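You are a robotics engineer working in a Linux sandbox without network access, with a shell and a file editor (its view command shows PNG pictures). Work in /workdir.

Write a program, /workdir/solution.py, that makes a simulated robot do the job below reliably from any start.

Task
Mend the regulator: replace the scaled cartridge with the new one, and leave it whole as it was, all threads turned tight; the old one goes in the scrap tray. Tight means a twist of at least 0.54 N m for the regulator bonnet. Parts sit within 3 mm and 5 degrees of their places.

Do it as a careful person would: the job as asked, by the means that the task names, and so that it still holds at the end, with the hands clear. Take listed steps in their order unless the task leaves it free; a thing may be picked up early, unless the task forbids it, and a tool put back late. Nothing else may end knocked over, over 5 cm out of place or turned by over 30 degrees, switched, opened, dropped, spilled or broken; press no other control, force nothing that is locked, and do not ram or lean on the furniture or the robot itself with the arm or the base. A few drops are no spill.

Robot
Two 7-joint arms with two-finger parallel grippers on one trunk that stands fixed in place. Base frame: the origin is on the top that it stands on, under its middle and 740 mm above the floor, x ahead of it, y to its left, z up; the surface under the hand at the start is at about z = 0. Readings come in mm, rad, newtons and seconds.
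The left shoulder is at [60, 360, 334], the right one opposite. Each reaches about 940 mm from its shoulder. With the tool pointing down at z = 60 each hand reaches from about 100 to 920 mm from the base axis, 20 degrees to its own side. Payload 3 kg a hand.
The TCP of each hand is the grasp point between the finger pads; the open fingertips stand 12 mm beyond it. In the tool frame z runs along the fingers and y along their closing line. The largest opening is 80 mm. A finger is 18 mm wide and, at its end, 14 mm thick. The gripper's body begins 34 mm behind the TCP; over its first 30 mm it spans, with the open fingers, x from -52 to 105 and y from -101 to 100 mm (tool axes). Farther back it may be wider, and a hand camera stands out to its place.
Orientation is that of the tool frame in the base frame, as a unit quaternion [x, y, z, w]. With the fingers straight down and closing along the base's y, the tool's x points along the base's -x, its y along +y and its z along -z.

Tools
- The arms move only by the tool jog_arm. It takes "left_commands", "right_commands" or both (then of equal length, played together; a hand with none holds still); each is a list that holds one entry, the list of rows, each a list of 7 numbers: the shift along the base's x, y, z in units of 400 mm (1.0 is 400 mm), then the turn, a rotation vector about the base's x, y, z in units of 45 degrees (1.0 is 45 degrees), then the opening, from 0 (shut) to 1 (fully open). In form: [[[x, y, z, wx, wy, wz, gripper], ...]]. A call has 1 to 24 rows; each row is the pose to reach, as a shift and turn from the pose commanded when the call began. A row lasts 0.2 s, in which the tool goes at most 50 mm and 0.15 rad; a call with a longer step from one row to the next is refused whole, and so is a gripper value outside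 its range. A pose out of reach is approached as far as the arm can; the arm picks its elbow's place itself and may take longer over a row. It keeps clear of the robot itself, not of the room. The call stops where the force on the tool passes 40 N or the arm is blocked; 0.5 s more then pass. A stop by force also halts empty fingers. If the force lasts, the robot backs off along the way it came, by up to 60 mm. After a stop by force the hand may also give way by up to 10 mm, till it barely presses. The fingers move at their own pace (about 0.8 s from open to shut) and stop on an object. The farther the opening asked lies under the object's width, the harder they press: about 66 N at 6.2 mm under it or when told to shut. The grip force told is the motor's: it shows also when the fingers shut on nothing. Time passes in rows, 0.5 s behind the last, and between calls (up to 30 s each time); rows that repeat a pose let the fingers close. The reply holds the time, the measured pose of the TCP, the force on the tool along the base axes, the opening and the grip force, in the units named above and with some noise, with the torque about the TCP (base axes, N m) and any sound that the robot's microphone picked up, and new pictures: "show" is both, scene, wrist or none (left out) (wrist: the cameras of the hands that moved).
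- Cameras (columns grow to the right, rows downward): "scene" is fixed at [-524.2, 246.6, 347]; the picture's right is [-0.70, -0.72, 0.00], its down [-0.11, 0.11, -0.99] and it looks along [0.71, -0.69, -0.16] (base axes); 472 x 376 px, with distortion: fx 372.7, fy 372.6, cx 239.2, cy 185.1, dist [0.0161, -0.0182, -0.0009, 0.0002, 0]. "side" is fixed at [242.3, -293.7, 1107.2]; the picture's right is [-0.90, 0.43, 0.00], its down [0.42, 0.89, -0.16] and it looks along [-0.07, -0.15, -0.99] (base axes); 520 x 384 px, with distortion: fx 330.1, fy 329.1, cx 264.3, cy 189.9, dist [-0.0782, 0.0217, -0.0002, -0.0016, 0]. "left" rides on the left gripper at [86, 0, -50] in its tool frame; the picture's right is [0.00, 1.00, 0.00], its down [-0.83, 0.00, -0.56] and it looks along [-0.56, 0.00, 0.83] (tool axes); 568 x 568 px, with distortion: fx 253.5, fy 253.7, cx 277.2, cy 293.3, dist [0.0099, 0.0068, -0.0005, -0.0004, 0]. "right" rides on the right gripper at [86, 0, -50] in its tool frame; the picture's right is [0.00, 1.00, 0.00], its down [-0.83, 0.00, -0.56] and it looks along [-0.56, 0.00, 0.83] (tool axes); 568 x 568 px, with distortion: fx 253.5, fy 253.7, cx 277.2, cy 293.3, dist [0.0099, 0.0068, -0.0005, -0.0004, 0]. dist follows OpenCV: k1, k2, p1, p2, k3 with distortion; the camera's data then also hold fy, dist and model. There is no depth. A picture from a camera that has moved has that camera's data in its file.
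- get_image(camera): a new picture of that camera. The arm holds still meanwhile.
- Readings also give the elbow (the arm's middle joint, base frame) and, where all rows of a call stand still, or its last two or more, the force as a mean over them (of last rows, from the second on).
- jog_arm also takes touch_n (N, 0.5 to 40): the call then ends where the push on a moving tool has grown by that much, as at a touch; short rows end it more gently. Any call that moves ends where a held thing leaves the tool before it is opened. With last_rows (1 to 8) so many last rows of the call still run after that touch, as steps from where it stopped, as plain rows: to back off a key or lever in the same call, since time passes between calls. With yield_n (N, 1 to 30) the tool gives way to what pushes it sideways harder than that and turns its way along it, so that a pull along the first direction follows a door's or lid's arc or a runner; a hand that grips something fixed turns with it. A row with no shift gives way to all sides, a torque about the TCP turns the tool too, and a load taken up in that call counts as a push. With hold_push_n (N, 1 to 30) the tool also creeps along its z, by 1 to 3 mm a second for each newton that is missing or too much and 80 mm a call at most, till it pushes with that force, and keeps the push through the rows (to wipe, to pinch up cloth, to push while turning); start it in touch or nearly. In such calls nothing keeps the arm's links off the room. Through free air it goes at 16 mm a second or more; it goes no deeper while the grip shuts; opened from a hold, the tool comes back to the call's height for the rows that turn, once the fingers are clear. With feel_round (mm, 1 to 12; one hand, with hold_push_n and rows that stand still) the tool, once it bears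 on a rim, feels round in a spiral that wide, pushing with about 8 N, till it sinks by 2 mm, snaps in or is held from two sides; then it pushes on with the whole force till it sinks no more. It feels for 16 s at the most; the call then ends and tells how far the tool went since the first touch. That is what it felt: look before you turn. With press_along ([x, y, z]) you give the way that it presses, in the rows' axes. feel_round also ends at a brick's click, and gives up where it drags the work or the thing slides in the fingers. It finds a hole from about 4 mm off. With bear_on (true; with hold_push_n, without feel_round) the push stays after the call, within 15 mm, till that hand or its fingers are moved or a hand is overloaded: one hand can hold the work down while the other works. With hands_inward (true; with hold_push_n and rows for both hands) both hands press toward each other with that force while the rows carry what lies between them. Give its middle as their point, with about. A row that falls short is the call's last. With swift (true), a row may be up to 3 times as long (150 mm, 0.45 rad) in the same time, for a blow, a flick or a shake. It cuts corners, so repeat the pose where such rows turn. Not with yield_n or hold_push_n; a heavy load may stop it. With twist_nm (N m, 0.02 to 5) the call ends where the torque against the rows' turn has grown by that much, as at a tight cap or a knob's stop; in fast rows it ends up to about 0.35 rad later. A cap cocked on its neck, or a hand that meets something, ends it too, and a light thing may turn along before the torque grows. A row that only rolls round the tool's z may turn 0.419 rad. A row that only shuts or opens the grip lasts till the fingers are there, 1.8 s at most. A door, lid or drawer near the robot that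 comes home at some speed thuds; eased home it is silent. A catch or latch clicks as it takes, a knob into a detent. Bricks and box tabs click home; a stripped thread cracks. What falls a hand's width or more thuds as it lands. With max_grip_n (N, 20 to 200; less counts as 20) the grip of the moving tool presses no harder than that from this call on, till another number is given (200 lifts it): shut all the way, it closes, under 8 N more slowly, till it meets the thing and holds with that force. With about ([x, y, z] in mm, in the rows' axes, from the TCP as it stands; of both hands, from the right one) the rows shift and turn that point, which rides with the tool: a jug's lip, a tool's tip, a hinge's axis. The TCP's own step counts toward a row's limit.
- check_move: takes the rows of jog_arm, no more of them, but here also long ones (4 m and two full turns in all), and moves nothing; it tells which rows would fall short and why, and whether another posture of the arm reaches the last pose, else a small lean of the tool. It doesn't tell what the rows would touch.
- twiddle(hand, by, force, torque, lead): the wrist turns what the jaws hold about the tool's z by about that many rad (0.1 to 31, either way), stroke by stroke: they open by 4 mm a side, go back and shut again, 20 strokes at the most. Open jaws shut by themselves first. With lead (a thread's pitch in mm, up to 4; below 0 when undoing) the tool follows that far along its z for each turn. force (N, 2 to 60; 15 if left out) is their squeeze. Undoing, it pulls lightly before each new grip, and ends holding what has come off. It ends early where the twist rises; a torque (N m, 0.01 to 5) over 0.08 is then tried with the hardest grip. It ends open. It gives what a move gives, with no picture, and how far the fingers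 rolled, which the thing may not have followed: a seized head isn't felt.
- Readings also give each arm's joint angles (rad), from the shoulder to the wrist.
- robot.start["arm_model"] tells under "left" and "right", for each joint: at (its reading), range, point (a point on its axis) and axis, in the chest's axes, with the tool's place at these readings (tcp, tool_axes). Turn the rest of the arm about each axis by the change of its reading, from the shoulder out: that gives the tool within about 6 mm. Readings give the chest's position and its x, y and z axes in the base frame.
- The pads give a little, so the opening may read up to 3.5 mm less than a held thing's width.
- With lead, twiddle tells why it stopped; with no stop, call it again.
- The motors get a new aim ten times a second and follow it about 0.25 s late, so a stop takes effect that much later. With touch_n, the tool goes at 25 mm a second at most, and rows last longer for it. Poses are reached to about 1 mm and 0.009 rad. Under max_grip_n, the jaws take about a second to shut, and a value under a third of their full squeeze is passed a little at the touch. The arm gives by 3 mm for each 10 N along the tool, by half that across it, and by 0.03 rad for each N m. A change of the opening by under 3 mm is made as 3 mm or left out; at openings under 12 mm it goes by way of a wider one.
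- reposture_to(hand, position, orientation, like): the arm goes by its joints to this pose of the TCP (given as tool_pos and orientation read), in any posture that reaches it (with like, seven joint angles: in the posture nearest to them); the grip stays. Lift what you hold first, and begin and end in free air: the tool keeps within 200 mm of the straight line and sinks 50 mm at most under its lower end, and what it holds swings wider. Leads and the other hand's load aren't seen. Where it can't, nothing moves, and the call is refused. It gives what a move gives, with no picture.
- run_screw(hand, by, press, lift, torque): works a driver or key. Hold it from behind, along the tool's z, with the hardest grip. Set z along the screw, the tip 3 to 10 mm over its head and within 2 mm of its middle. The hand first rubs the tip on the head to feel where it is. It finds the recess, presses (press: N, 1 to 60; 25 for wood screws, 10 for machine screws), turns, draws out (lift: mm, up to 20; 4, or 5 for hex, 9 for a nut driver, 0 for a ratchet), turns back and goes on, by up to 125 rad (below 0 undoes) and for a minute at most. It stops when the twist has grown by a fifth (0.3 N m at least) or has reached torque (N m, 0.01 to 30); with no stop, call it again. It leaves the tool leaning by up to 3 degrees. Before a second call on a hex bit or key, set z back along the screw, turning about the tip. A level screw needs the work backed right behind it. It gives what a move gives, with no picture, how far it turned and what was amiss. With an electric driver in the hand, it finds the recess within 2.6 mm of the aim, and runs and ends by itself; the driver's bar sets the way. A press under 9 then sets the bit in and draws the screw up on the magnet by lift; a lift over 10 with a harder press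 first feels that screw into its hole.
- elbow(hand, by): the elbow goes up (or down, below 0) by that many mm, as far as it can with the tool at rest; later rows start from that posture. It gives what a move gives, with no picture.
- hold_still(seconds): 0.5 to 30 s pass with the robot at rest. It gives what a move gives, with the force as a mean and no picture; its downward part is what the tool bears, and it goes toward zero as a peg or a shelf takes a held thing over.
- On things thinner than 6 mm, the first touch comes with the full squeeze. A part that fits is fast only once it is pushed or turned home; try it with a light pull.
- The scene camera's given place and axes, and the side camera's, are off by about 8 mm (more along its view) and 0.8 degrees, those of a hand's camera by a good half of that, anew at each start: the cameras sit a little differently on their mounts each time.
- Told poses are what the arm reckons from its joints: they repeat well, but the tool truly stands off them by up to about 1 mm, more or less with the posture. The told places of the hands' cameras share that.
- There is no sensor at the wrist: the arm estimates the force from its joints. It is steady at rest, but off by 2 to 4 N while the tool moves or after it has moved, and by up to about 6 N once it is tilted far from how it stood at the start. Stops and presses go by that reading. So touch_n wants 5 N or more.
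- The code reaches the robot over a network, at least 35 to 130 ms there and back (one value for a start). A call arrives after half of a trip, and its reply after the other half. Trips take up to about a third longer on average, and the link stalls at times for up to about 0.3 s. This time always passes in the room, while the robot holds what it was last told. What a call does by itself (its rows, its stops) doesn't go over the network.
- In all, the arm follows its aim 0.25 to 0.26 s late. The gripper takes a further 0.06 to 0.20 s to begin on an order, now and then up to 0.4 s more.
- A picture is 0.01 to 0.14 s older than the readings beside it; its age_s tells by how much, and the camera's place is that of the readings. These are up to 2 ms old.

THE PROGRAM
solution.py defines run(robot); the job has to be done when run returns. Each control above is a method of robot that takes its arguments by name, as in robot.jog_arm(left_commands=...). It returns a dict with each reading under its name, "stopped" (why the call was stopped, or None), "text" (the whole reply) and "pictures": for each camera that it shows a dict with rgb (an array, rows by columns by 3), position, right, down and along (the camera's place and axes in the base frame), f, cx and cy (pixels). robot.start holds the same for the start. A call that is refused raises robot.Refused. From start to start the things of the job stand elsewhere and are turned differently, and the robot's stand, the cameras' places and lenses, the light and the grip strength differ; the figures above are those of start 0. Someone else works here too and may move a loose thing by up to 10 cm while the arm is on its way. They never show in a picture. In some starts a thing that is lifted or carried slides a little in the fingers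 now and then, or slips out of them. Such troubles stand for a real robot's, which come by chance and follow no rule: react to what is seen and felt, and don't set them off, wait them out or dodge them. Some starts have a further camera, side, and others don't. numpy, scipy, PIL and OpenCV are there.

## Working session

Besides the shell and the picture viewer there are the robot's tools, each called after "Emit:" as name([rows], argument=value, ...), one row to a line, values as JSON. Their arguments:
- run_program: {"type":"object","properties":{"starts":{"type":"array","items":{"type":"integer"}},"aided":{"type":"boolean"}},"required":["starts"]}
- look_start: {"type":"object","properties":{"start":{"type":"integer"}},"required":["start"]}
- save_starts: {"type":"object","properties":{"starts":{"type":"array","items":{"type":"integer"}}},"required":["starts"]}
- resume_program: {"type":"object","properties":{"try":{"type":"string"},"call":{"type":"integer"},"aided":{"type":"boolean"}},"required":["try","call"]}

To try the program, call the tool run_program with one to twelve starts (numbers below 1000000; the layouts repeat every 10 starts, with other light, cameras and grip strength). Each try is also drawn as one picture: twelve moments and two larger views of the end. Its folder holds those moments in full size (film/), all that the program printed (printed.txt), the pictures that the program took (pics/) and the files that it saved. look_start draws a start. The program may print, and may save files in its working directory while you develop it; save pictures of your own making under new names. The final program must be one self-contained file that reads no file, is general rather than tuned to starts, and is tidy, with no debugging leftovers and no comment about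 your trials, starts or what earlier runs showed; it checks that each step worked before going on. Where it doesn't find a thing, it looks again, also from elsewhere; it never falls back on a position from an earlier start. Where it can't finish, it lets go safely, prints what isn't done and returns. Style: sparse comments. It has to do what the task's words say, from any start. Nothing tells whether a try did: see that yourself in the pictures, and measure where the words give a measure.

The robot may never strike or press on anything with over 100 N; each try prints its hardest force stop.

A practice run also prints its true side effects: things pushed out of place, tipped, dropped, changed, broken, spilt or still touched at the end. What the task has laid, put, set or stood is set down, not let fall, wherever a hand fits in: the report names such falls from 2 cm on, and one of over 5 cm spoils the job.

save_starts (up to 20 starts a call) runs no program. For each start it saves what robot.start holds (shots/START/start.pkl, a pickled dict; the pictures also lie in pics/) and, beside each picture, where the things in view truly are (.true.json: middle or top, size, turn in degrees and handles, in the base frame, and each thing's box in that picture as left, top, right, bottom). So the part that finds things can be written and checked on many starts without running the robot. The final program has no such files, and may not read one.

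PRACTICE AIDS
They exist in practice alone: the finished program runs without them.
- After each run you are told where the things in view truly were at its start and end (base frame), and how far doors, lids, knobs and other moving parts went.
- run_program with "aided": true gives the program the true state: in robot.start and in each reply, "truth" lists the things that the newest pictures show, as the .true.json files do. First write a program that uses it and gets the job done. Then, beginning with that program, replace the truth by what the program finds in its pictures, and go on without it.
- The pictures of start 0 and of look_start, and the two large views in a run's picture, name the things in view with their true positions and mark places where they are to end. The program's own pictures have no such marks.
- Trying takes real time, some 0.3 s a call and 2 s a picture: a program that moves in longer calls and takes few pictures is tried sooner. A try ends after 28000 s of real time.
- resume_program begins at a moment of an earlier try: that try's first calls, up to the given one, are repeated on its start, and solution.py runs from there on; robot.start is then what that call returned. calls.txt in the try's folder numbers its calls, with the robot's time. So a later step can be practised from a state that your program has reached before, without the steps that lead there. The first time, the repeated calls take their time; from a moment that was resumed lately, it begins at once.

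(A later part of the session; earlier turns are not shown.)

View /workdir/view/m_right.png

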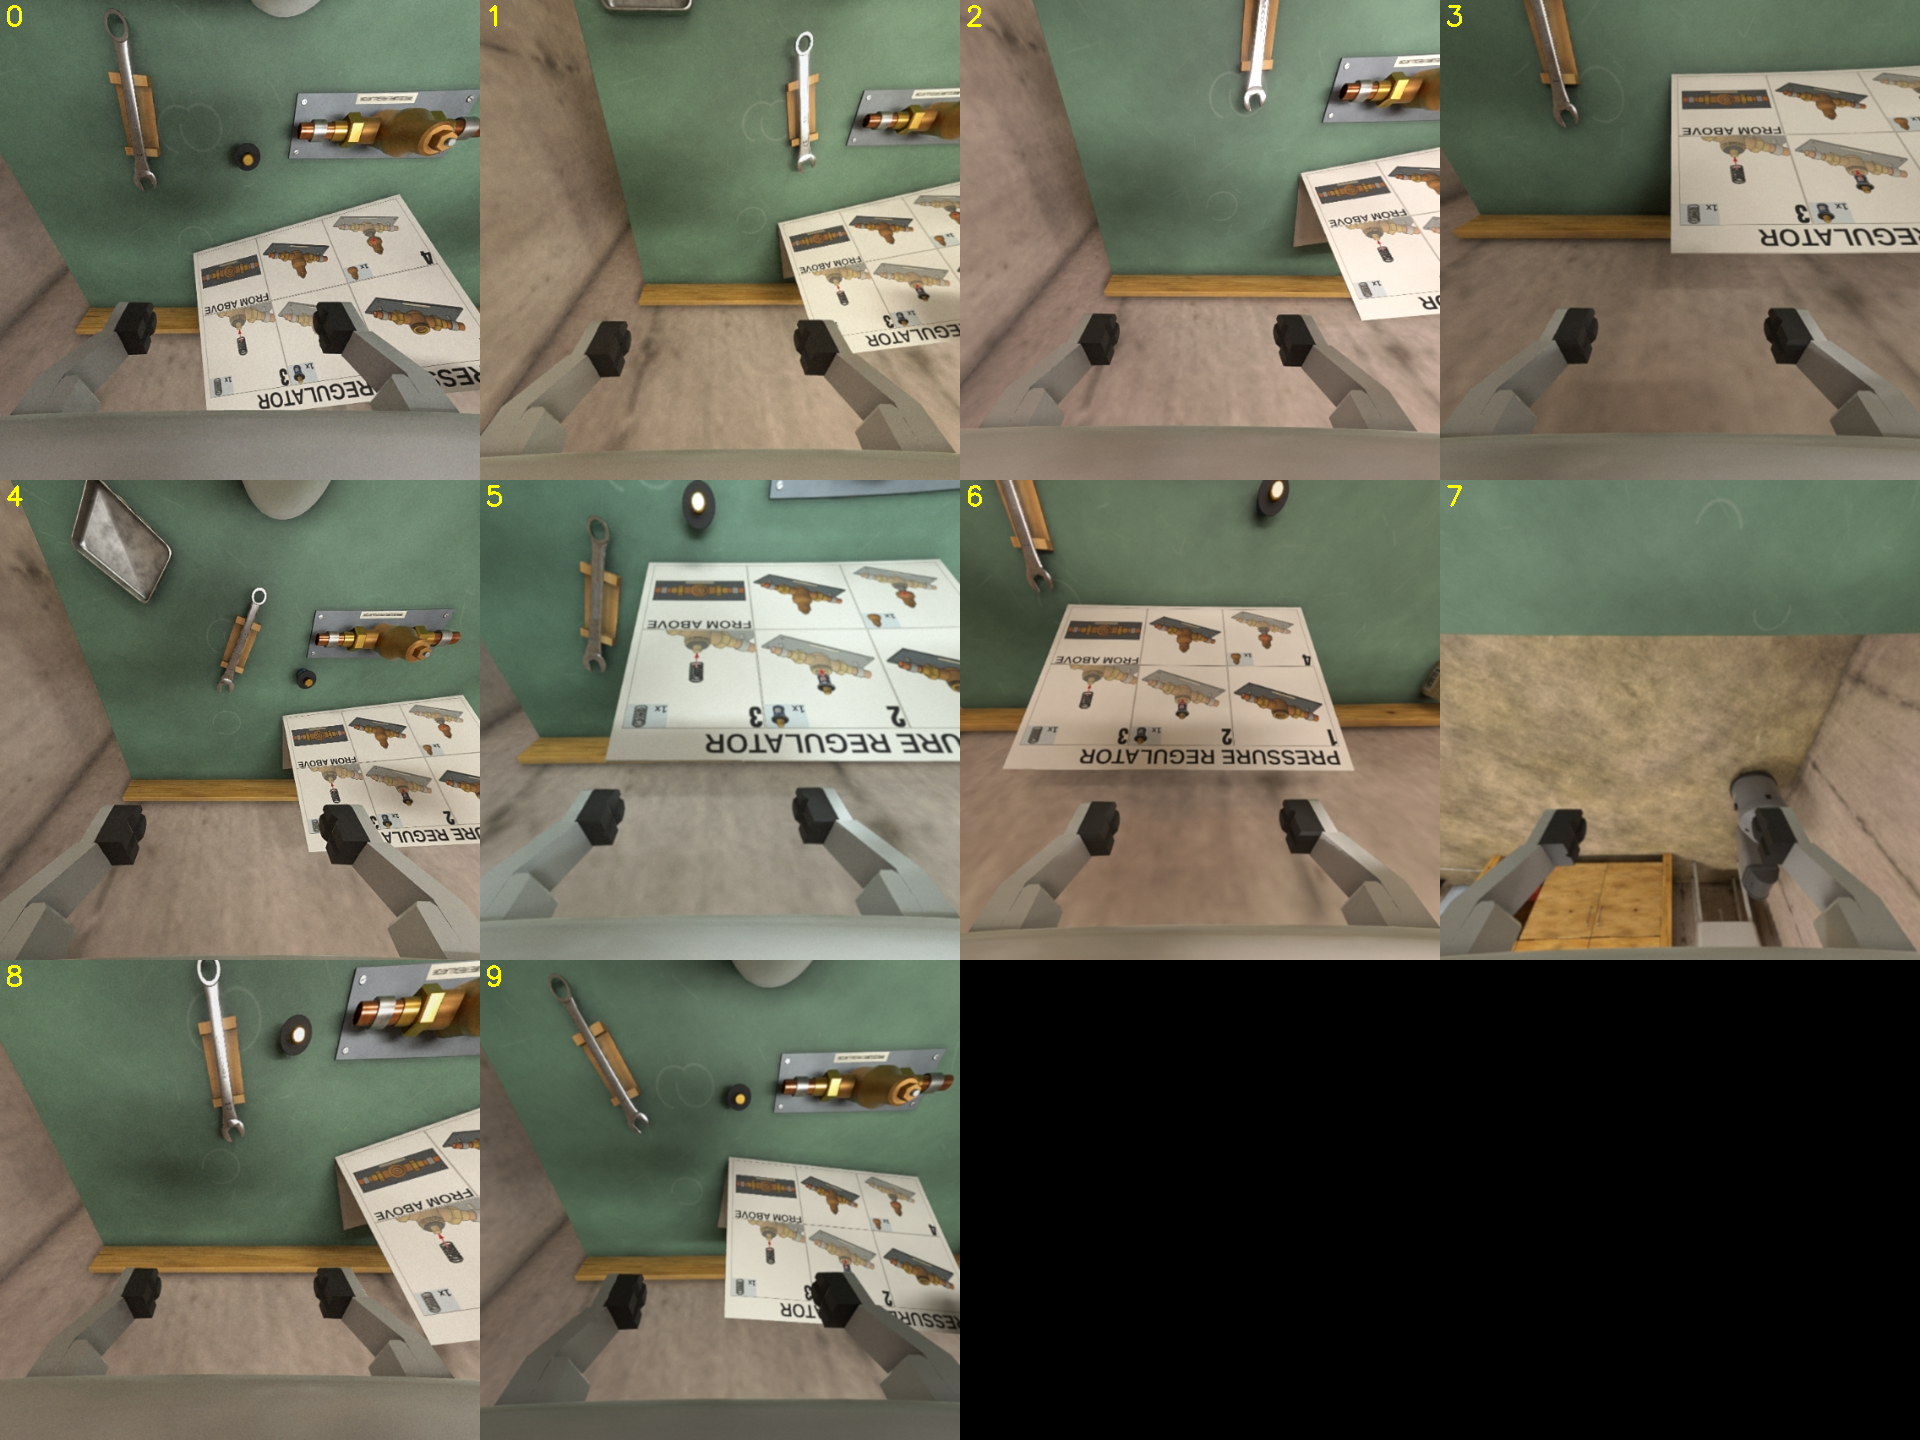

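View /workdir/view/m_scene.png

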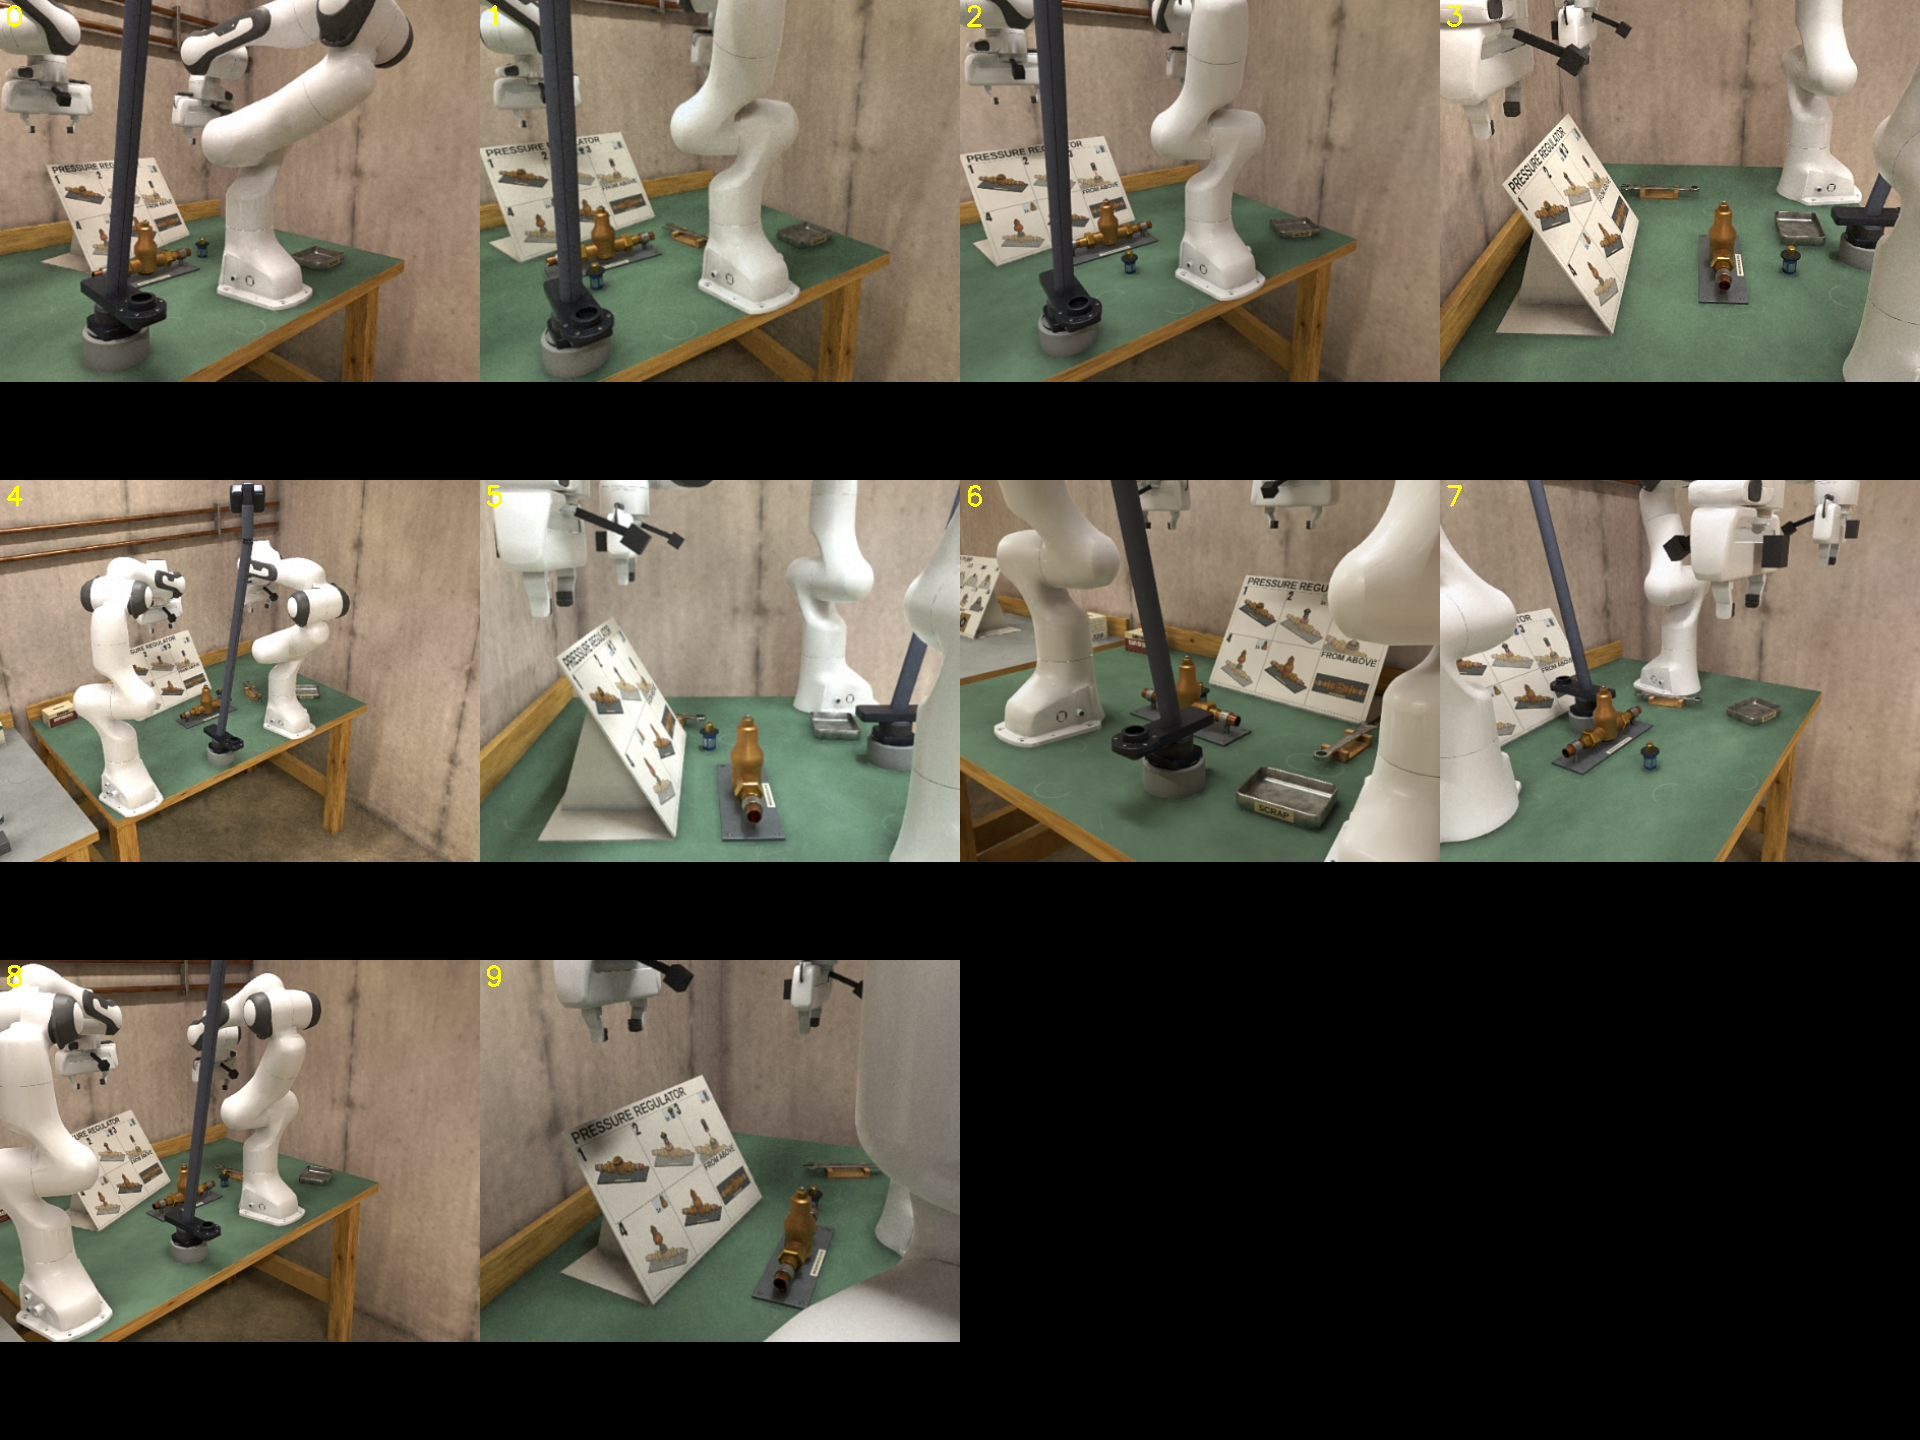

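View /workdir/view/m_side.png

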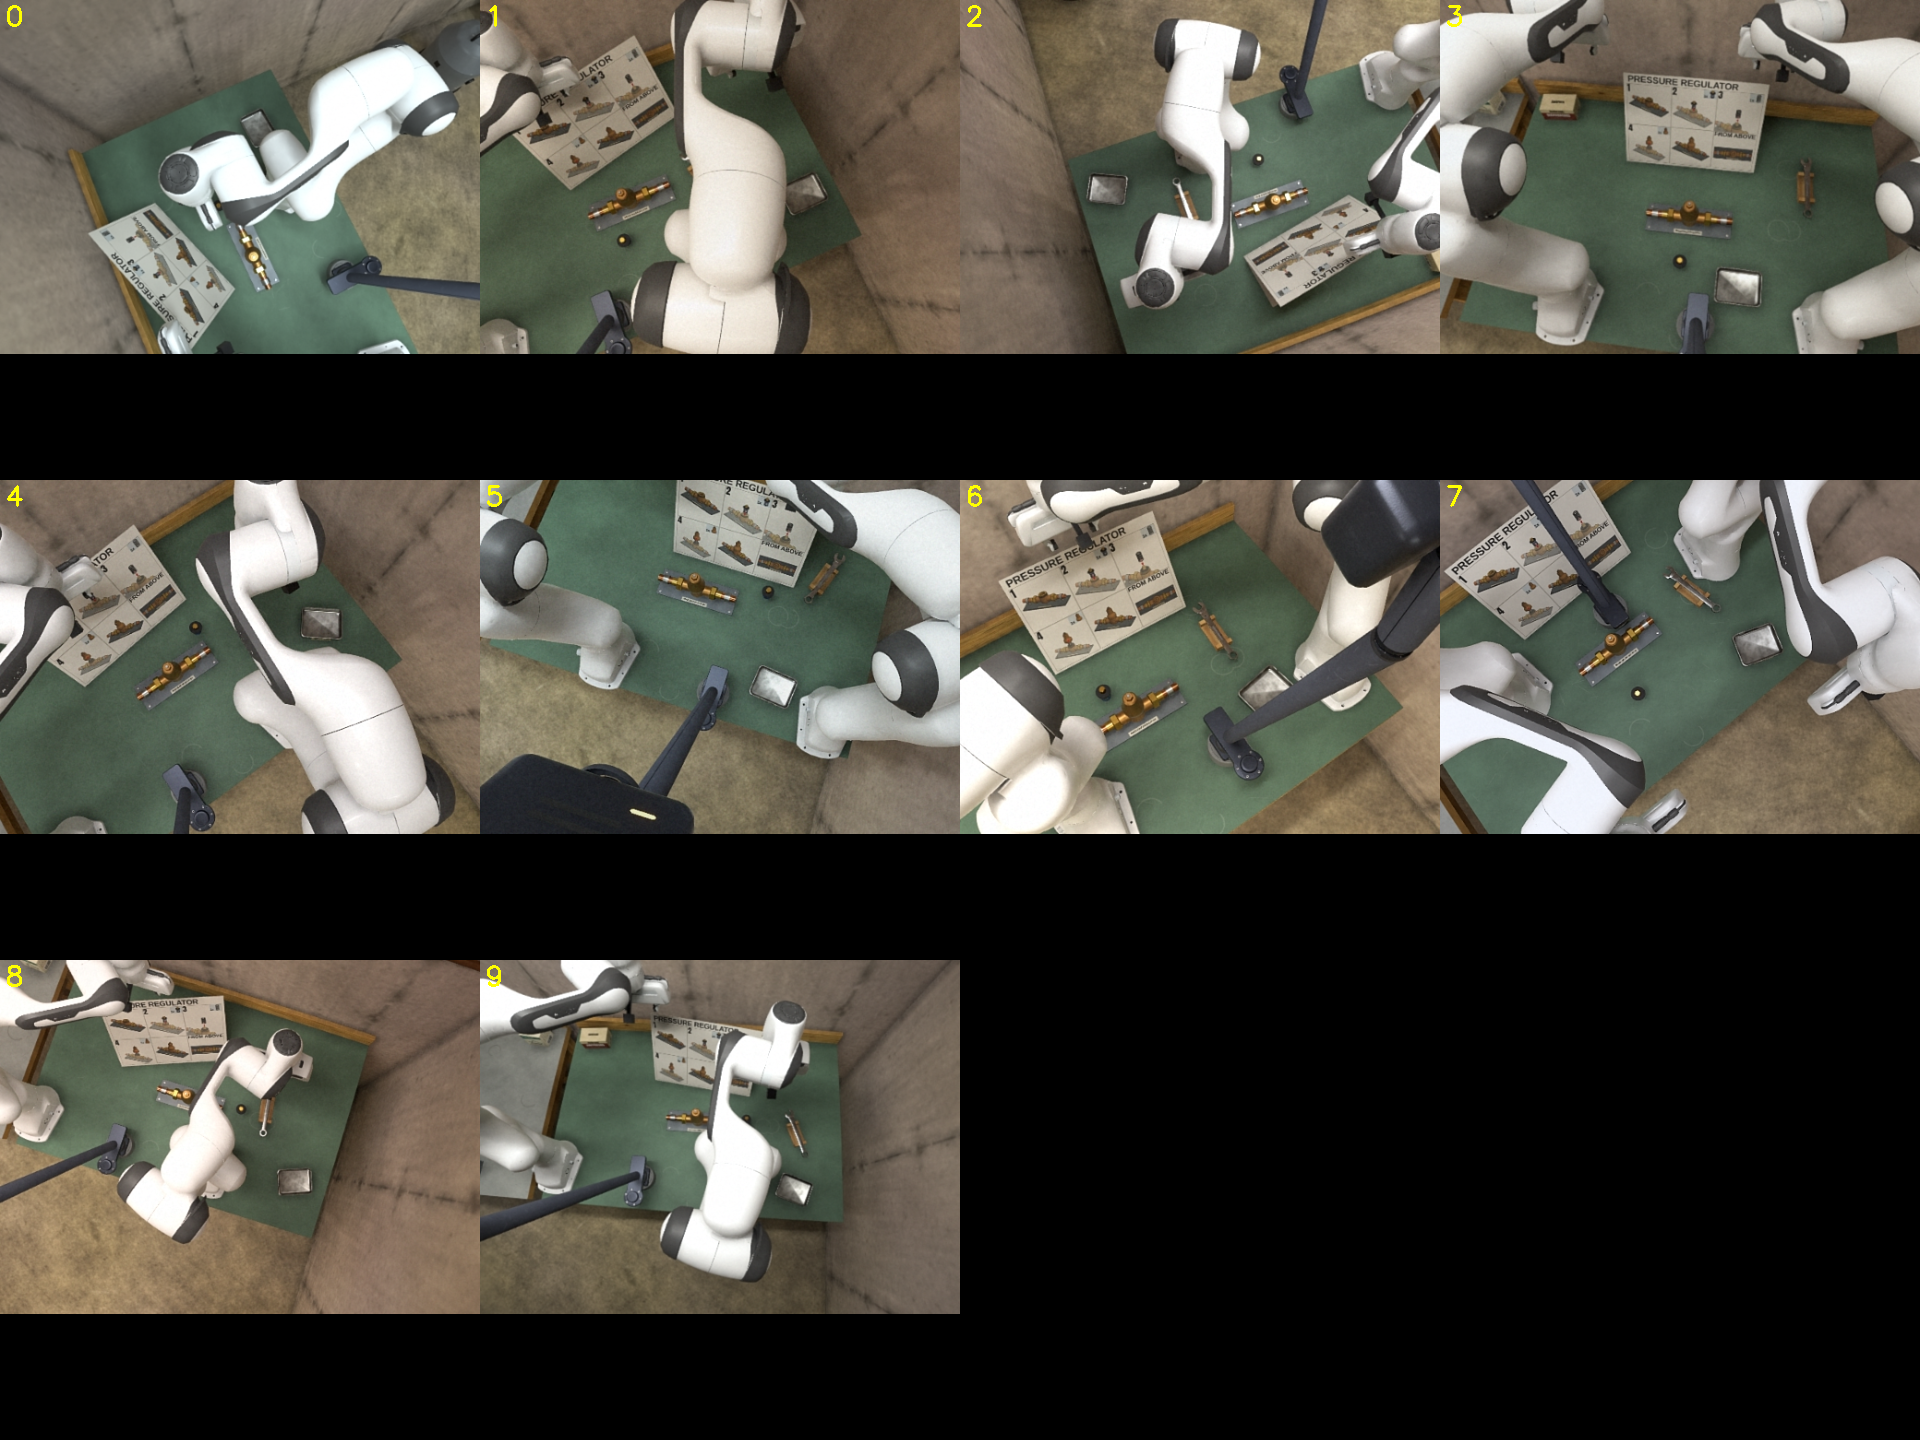

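View /workdir/view/m_left.png

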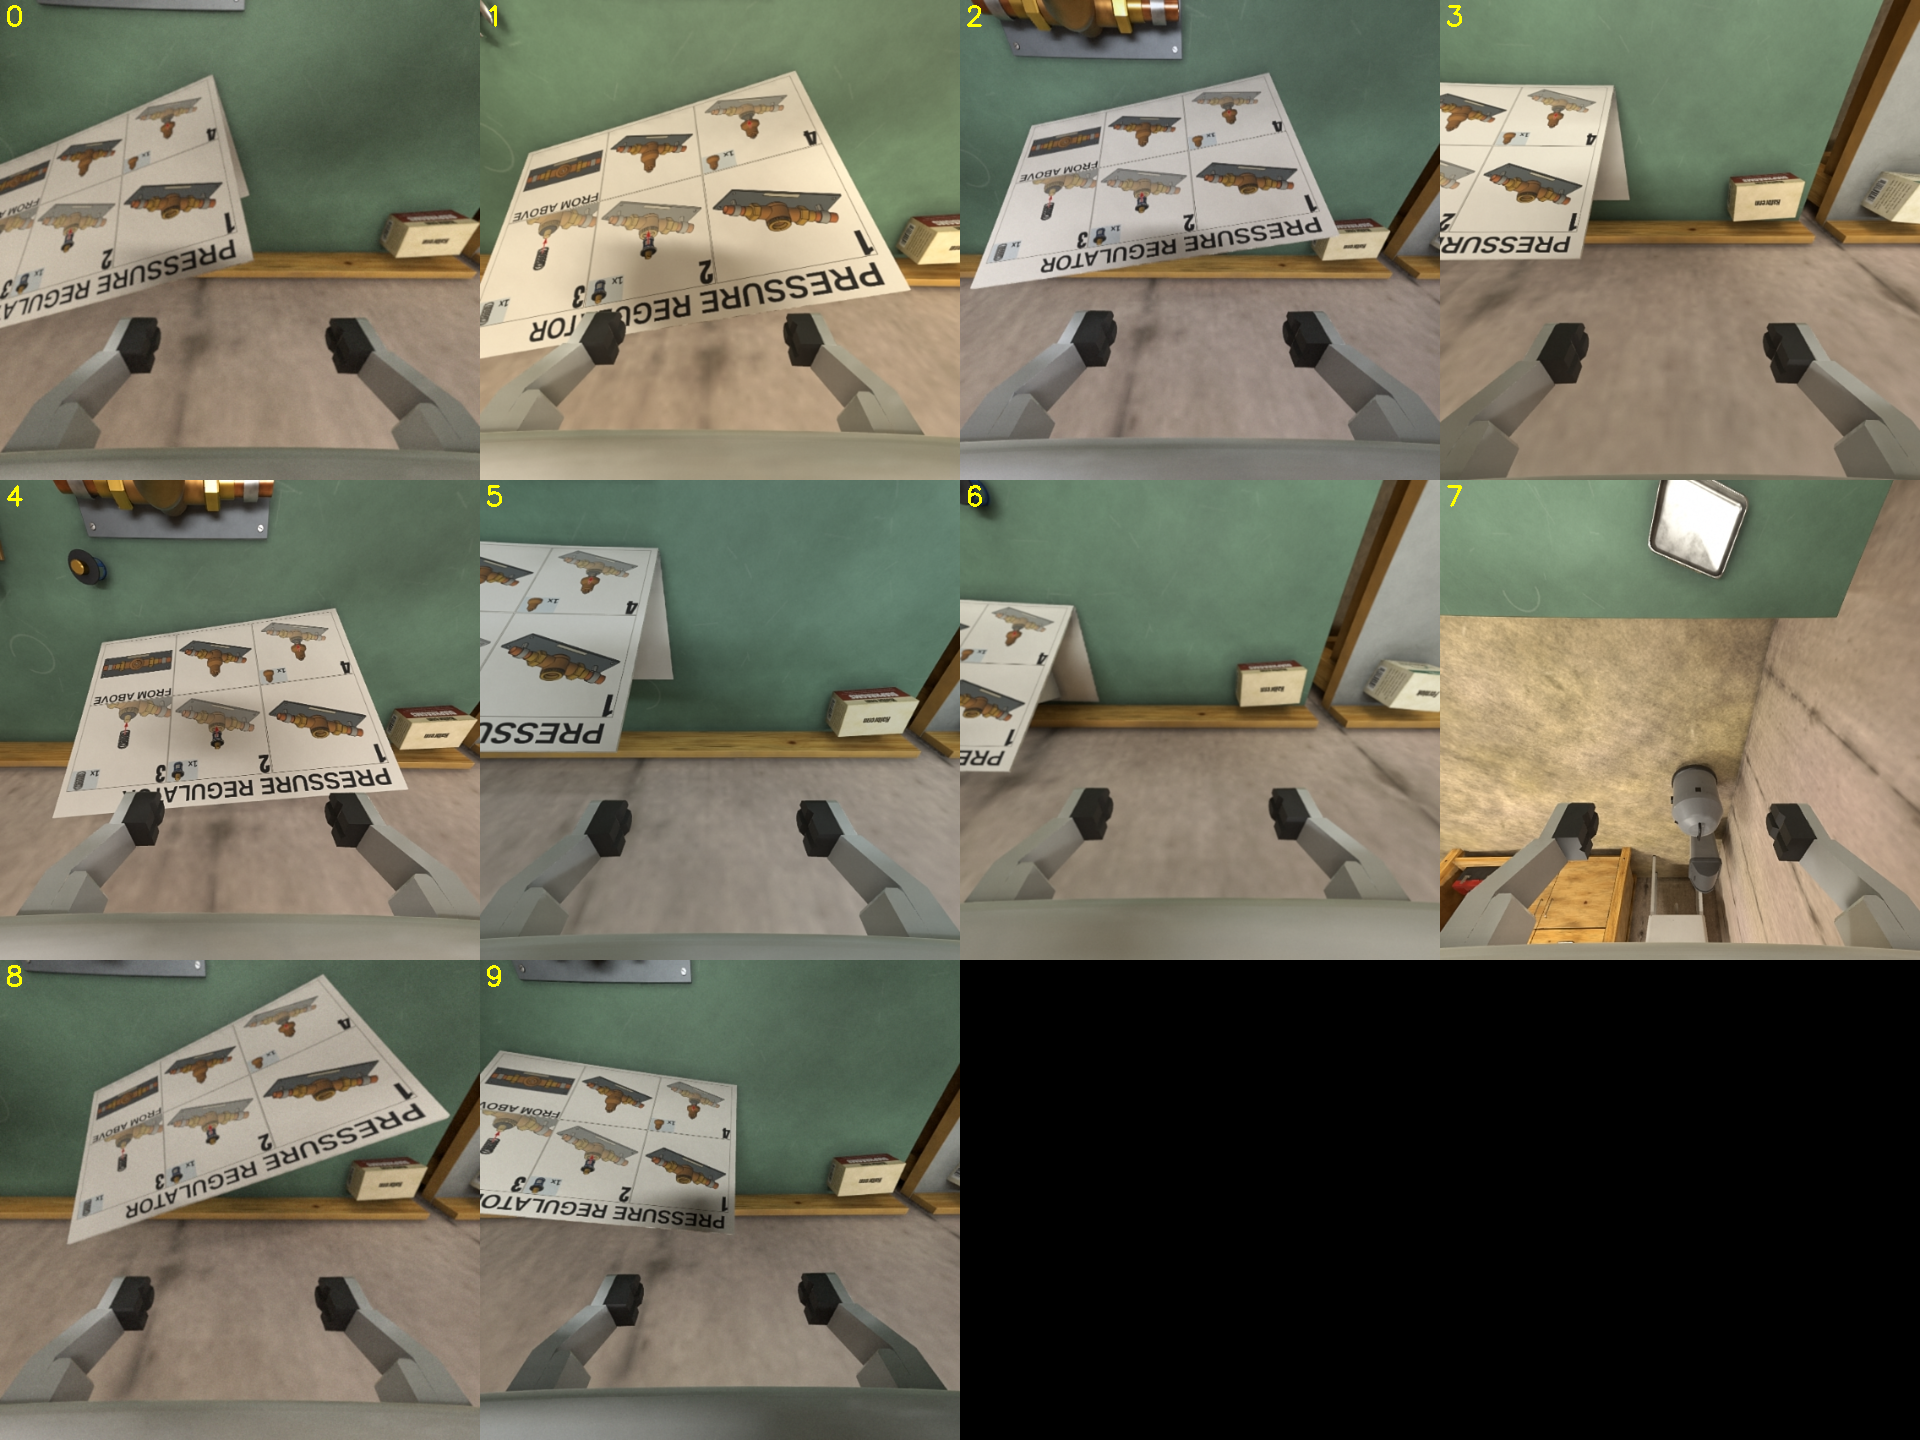

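Emit:
look_start(start=7)

```text
clock: 0.0
left_tool_pos: [502.8, 249.9, 418.6]
left_orientation: [0.0, 1.0, 0.0, 0.0]
left_force: [0.0, 0.0, 0.0]
left_ft_torque: [0.0, 0.0, 0.0]
left_finger_gap: 80.0
left_finger_force: 0.1
left_joint angles: [0.101, -0.328, 0.126, 2.194, 0.042, 1.274, 0.208]
left_elbow: [35.0, 352.0, 659.9]
right_tool_pos: [481.6, -214.2, 381.6]
right_orientation: [0.0, 1.0, 0.0, -0.001]
right_force: [0.0, 0.0, 0.0]
right_ft_torque: [0.0, 0.0, 0.0]
right_finger_gap: 80.0
right_finger_force: 0.2
right_joint angles: [0.148, -0.346, 0.168, 2.304, 0.061, 1.182, 0.283]
right_elbow: [28.1, -351.1, 659.0]
chest position: [0.2, -0.0, 334.2]
chest axes: [[1.0, 0.0, 0.0], [0.0, 1.0, 0.0], [0.0, 0.0, 1.0]]
pictures: runs/002_start7/pics/000_scene.png, runs/002_start7/pics/000_right.png, runs/002_start7/pics/000_left.png, runs/002_start7/pics/000_side.png
```

```bash
cd /workdir; python3 -c "
import cv2,numpy as np
a=cv2.imread('runs/002_start7/pics/000_scene.png');b=cv2.imread('runs/002_start7/pics/000_side.png')
a=cv2.resize(a,None,fx=2,fy=2,interpolation=cv2.INTER_CUBIC);b=cv2.resize(b,None,fx=2,fy=2,interpolation=cv2.INTER_CUBIC)
h=max(a.shape[0],b.shape[0])
pad=lambda x:np.pad(x,((0,h-x.shape[0]),(0,0),(0,0)))
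cv2.imwrite('view/a.png',np.hstack([pad(a),pad(b)]))
im=cv2.imread('shots/1/pics/000_left.png')[60:440,0:540][::-1,::-1]
cv2.imwrite('view/b.png',cv2.resize(im,None,fx=3,fy=3,interpolation=cv2.INTER_CUBIC))
"; python3 -c "
import json,glob
for s in range(10):
  seen={}
  for f in glob.glob(f'/workdir/shots/{s}/pics/*.true.json'):
    for t in json.load(open(f))['things']: seen[t['name']]=(t.get('centre',t.get('top')),t['yaw'])
  print(s,seen)
"; ls runs runs/*
```

```text
0 {'new cartridge': ([287.0, -401.0, 28.0], -56.0), 'regulator bonnet': ([251.0, -200.0, 106.0], -90.0), 'scrap tray': ([32.0, -604.0, 4.0], -87.0), 'bonnet spanner': ([238.0, -567.0, 22.0], -3.0), 'leaflet': ([517.0, -283.0, 133.0], -71.0), 'tool rest': ([238.0, -567.0, 10.0], -3.0)}
1 {'new cartridge': ([194.0, -94.0, 28.0], -177.0), 'regulator bonnet': ([301.0, -150.0, 106.0], -90.0), 'scrap tray': ([115.0, -646.0, 4.0], -89.0), 'leaflet': ([561.0, -161.0, 133.0], -75.0), 'bonnet spanner': ([289.0, -384.0, 22.0], 15.0)}
2 {'new cartridge': ([148.0, -189.0, 28.0], -4.0), 'regulator bonnet': ([301.0, -200.0, 106.0], -90.0), 'scrap tray': ([74.0, -704.0, 4.0], -114.0), 'leaflet': ([495.0, -120.0, 133.0], -80.0), 'bonnet spanner': ([221.0, -471.0, 22.0], 2.0)}
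3 {'new cartridge': ([165.0, 62.0, 28.0], -28.0), 'regulator bonnet': ([301.0, 50.0, 106.0], -90.0), 'scrap tray': ([116.0, -109.0, 4.0], 89.0), 'leaflet': ([583.0, 70.0, 133.0], -90.0), 'diaphragm box': ([661.0, 550.0, 30.0], -86.0), 'bonnet spanner': ([451.0, -310.0, 22.0], 0.0), 'tool rest': ([451.0, -310.0, 10.0], 0.0)}
4 {'new cartridge': ([382.0, -282.0, 28.0], -160.0), 'regulator bonnet': ([301.0, -150.0, 106.0], -90.0), 'scrap tray': ([169.0, -615.0, 4.0], -129.0), 'leaflet': ([557.0, -92.0, 133.0], -82.0), 'bonnet spanner': ([320.0, -425.0, 22.0], -20.0), 'tool rest': ([320.0, -425.0, 10.0], -20.0)}
5 {'new cartridge': ([358.0, -70.0, 28.0], 161.0), 'regulator bonnet': ([301.0, 150.0, 106.0], -90.0), 'scrap tray': ([73.0, -172.0, 4.0], -96.0), 'leaflet': ([506.0, 62.0, 133.0], -90.0), 'bonnet spanner': ([465.0, -234.0, 22.0], -20.0), 'tool rest': ([465.0, -234.0, 10.0], -20.0)}
6 {'new cartridge': ([293.0, 193.0, 28.0], 113.0), 'regulator bonnet': ([201.0, 150.0, 106.0], -90.0), 'scrap tray': ([64.0, -172.0, 4.0], -81.0), 'leaflet': ([518.0, 69.0, 133.0], -91.0), 'diaphragm box': ([561.0, 650.0, 30.0], -86.0)}
7 {'new cartridge': ([246.0, -85.0, 28.0], -39.0), 'regulator bonnet': ([99.0, -50.0, 106.0], 90.0), 'scrap tray': ([346.0, 278.0, 13.0], 72.0)}
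8 {'new cartridge': ([270.0, -399.0, 28.0], -41.0), 'regulator bonnet': ([251.0, -200.0, 106.0], -90.0), 'scrap tray': ([68.0, -679.0, 4.0], -69.0), 'bonnet spanner': ([302.0, -494.0, 22.0], 8.0), 'leaflet': ([460.0, -60.0, 133.0], -69.0), 'tool rest': ([302.0, -494.0, 10.0], 8.0)}
9 {'new cartridge': ([266.0, -399.0, 28.0], -122.0), 'regulator bonnet': ([251.0, -200.0, 106.0], -90.0), 'scrap tray': ([-7.0, -605.0, 4.0], -108.0), 'leaflet': ([502.0, -213.0, 133.0], -97.0), 'bonnet spanner': ([225.0, -613.0, 22.0], 22.0), 'tool rest': ([225.0, -613.0, 10.0], 22.0)}
runs:
002_start7

runs/002_start7:
pics
```

View /workdir/view/a.png

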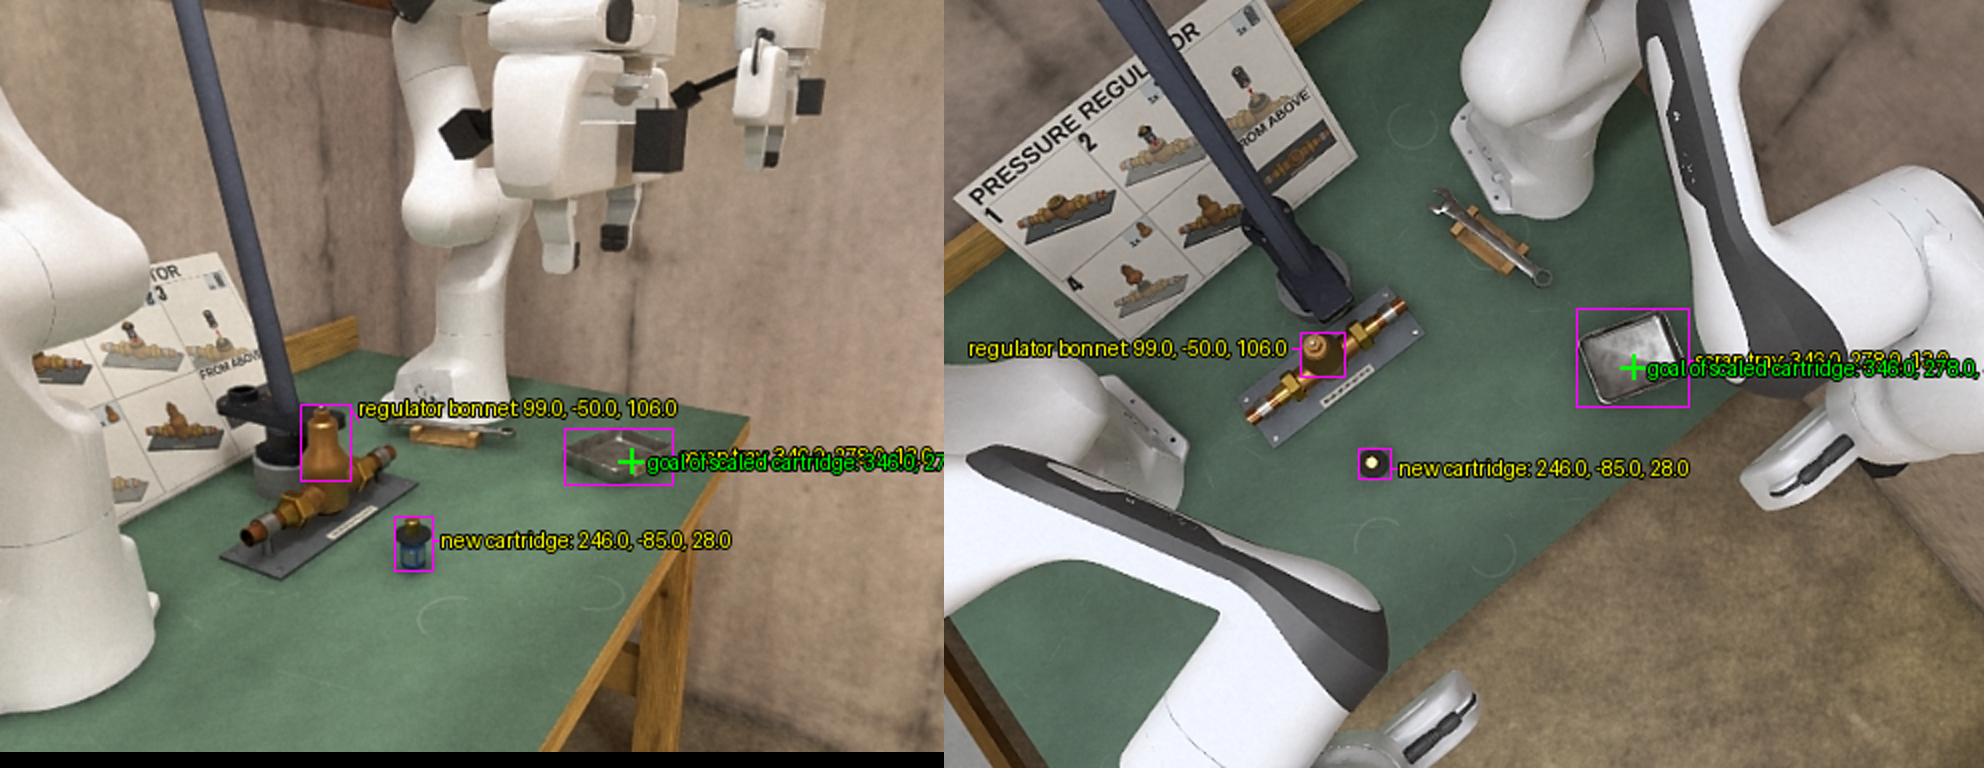

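View /workdir/view/b.png

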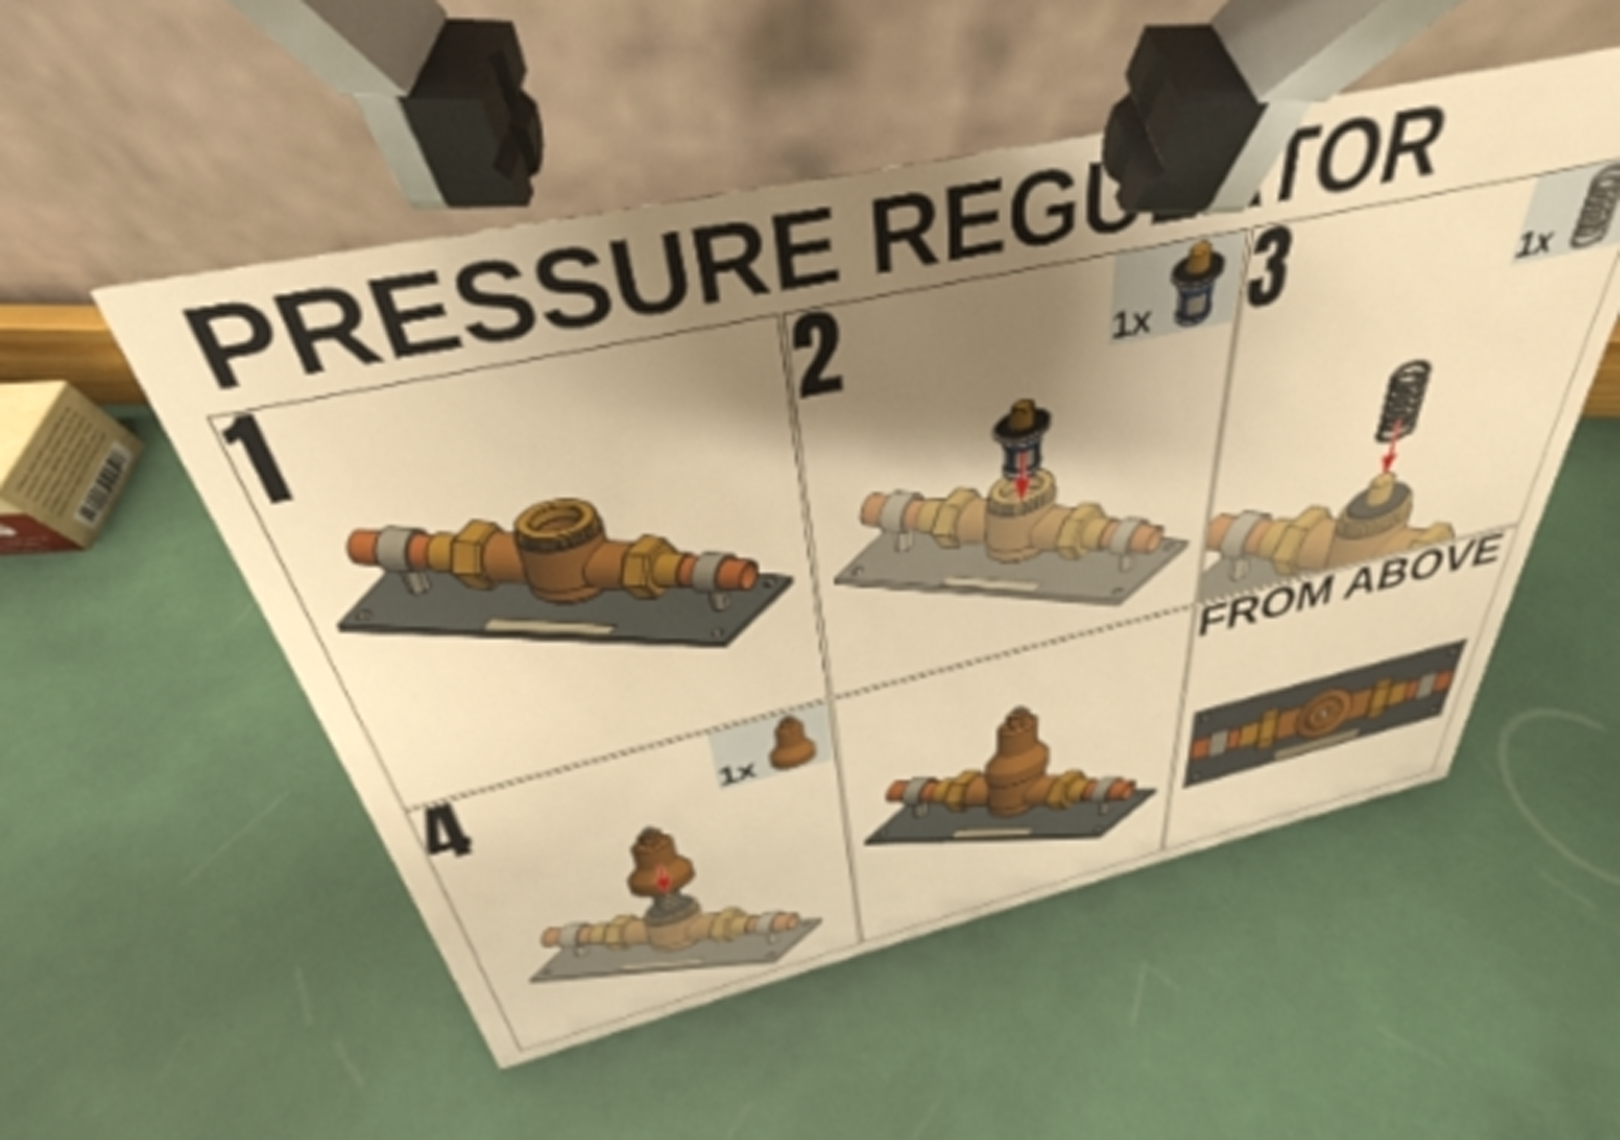

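```bash
mkdir -p /workdir/dev; cd /workdir; cat > dev/base.py <<'EOF'
import numpy as np, cv2, pickle, time
from scipy.spatial.transform import Rotation as Rot

DOWN = np.diag([-1.0, 1.0, -1.0])
def rz(a): return Rot.from_rotvec([0, 0, a]).as_matrix()
def down(yaw=0.0, pitch=0.0):
    return rz(yaw) @ Rot.from_rotvec([0, pitch, 0]).as_matrix() @ DOWN

class Bot:
    def __init__(s, robot):
        s.r = robot; s.last = robot.start; s.grip = {'left': 1.0, 'right': 1.0}
        s.n = 0
        for h in s.grip:
            if s.last[h+'_finger_force'] > 5: s.grip[h] = 0.0
            else: s.grip[h] = min(1, s.last[h+'_finger_gap']/80)
    def pos(s, h): return np.array(s.last[h+'_tool_pos'], float)
    def rot(s, h): return Rot.from_quat(s.last[h+'_orientation']).as_matrix()
    def call(s, name, verbose=True, **kw):
        r = getattr(s.r, name)(**kw)
        if 'right_tool_pos' in r or 'left_tool_pos' in r: s.last = {**s.last, **r}
        return r
    def brief(s, h, tag, r=None):
        l = s.last
        yaw = np.degrees(np.arctan2(-s.rot(h)[1,0], -s.rot(h)[0,0]))
        print(tag, 't', l['clock'], 'p', l[h+'_tool_pos'], 'yaw %.1f' % yaw, 'F', l[h+'_force'], 'T', l[h+'_ft_torque'], 'gap', l[h+'_finger_gap'], 'gf', l[h+'_finger_force'], 'q', l[h+'_joint angles'], 'stop', l['stopped'])
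        if r is not None:
            extra = [x for x in r['text'].split('\n') if not x.startswith(('left_','right_','chest','clock'))]
            if extra: print('    ', extra)
    def rows(s, h, rows, tag='', **kw):
        r = s.call('jog_arm', **{h+'_commands': [[list(map(float, x)) for x in rows]]}, **kw)
        s.grip[h] = rows[-1][6]
        s.brief(h, tag, r)
        return r
    def move(s, h, p=None, R=None, g=None, step=45, astep=0.14, tag='move', settle=0, **kw):
        while True:
            p0, R0 = s.pos(h), s.rot(h)
            d = np.zeros(3) if p is None else np.array(p, float) - p0
            w = np.zeros(3) if R is None else Rot.from_matrix(R @ R0.T).as_rotvec()
            n = max(1, int(np.ceil(max(np.linalg.norm(d)/step, np.linalg.norm(w)/astep))))
            m = min(n, 24-settle)
            gg = s.grip[h] if g is None else g
            rows = [[*(d*i/n/400), *(w*i/n/(np.pi/4)), gg] for i in range(1, m+1)]
            rows += [rows[-1]]*settle
            r = s.rows(h, rows, tag, **kw)
            if m == n or r['stopped']: return r
    def rel(s, h, d=(0,0,0), w=(0,0,0), g=None, n=1, hold=0, tag='rel', **kw):
        gg = s.grip[h] if g is None else g
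        d = np.array(d, float); w = np.array(w, float)
        rows = [[*(d*i/n/400), *(w*i/n/(np.pi/4)), gg] for i in range(1, n+1)]
        rows += [rows[-1]]*hold
        return s.rows(h, rows, tag, **kw)
    def pic(s, cam, name=None):
        r = s.r.get_image(camera=cam)
        p = r['pictures'][cam]
        if name:
            pickle.dump({'pic': p, 'read': {k: v for k, v in s.last.items() if k not in ('pictures',)}, 'truth': r.get('truth')}, open(name+'.pkl', 'wb'))
        if 'truth' in r: s.truth = r['truth']
        return p
def thing(truth, name):
    if isinstance(truth, dict): truth = truth['things']
    for t in truth:
        if t['name'] == name: return t
EOF
cat > dev/e1.py <<'EOF'
def run(robot):
    b = Bot(robot)
    print(type(robot.start['truth']), robot.start['truth'])
    print([x for x in dir(robot) if not x.startswith('_')])
    T = robot.start['truth']
    B = np.array(thing(T, 'regulator bonnet')['centre']); C = np.array(thing(T, 'new cartridge')['centre'])
    h = 'right'
    b.move(h, [400, -130, 380])
    b.move(h, [B[0], B[1], 300], down(0))
    r = robot.get_image(camera='right'); print(r.keys(), r['text'])
    b.move(h, [B[0], B[1], 200], down(0)); b.pic(h, 'a1')
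    b.move(h, [B[0]+60, B[1], 200], down(0)); b.pic(h, 'a2')
    b.move(h, [B[0], B[1], 165], down(0)); b.pic(h, 'a3')
    b.move(h, [B[0], B[1], 200], down(0))
    b.move(h, [C[0], C[1], 200], down(np.pi/2)); b.pic(h, 'a4')
    b.move(h, [C[0], C[1], 75], down(np.pi/2)); b.pic(h, 'a5')
    b.move(h, [C[0], C[1]-40, 60], down(np.pi/2)); b.pic(h, 'a6')
    b.move(h, [C[0], C[1]-40, 200], down(np.pi/2))
    b.move(h, [B[0], B[1]-70, 140], down(np.pi/2)); b.pic(h, 'a7')
    b.move(h, [B[0], B[1]-70, 200], down(np.pi/2))
    b.move(h, [B[0]-70, B[1]-20, 200], down(0))
    b.move(h, [B[0]-70, B[1]-20, 110], down(0)); b.pic(h, 'a8')
    b.move(h, [B[0]-70, B[1]-20, 250], down(0))
    r = robot.check_move(right_commands=[[[-0.5,-0.4,-0.5,0,0,0,1]]]); print(r)
EOF
cat dev/base.py dev/e1.py > solution.py
```

```text
(no output)
```

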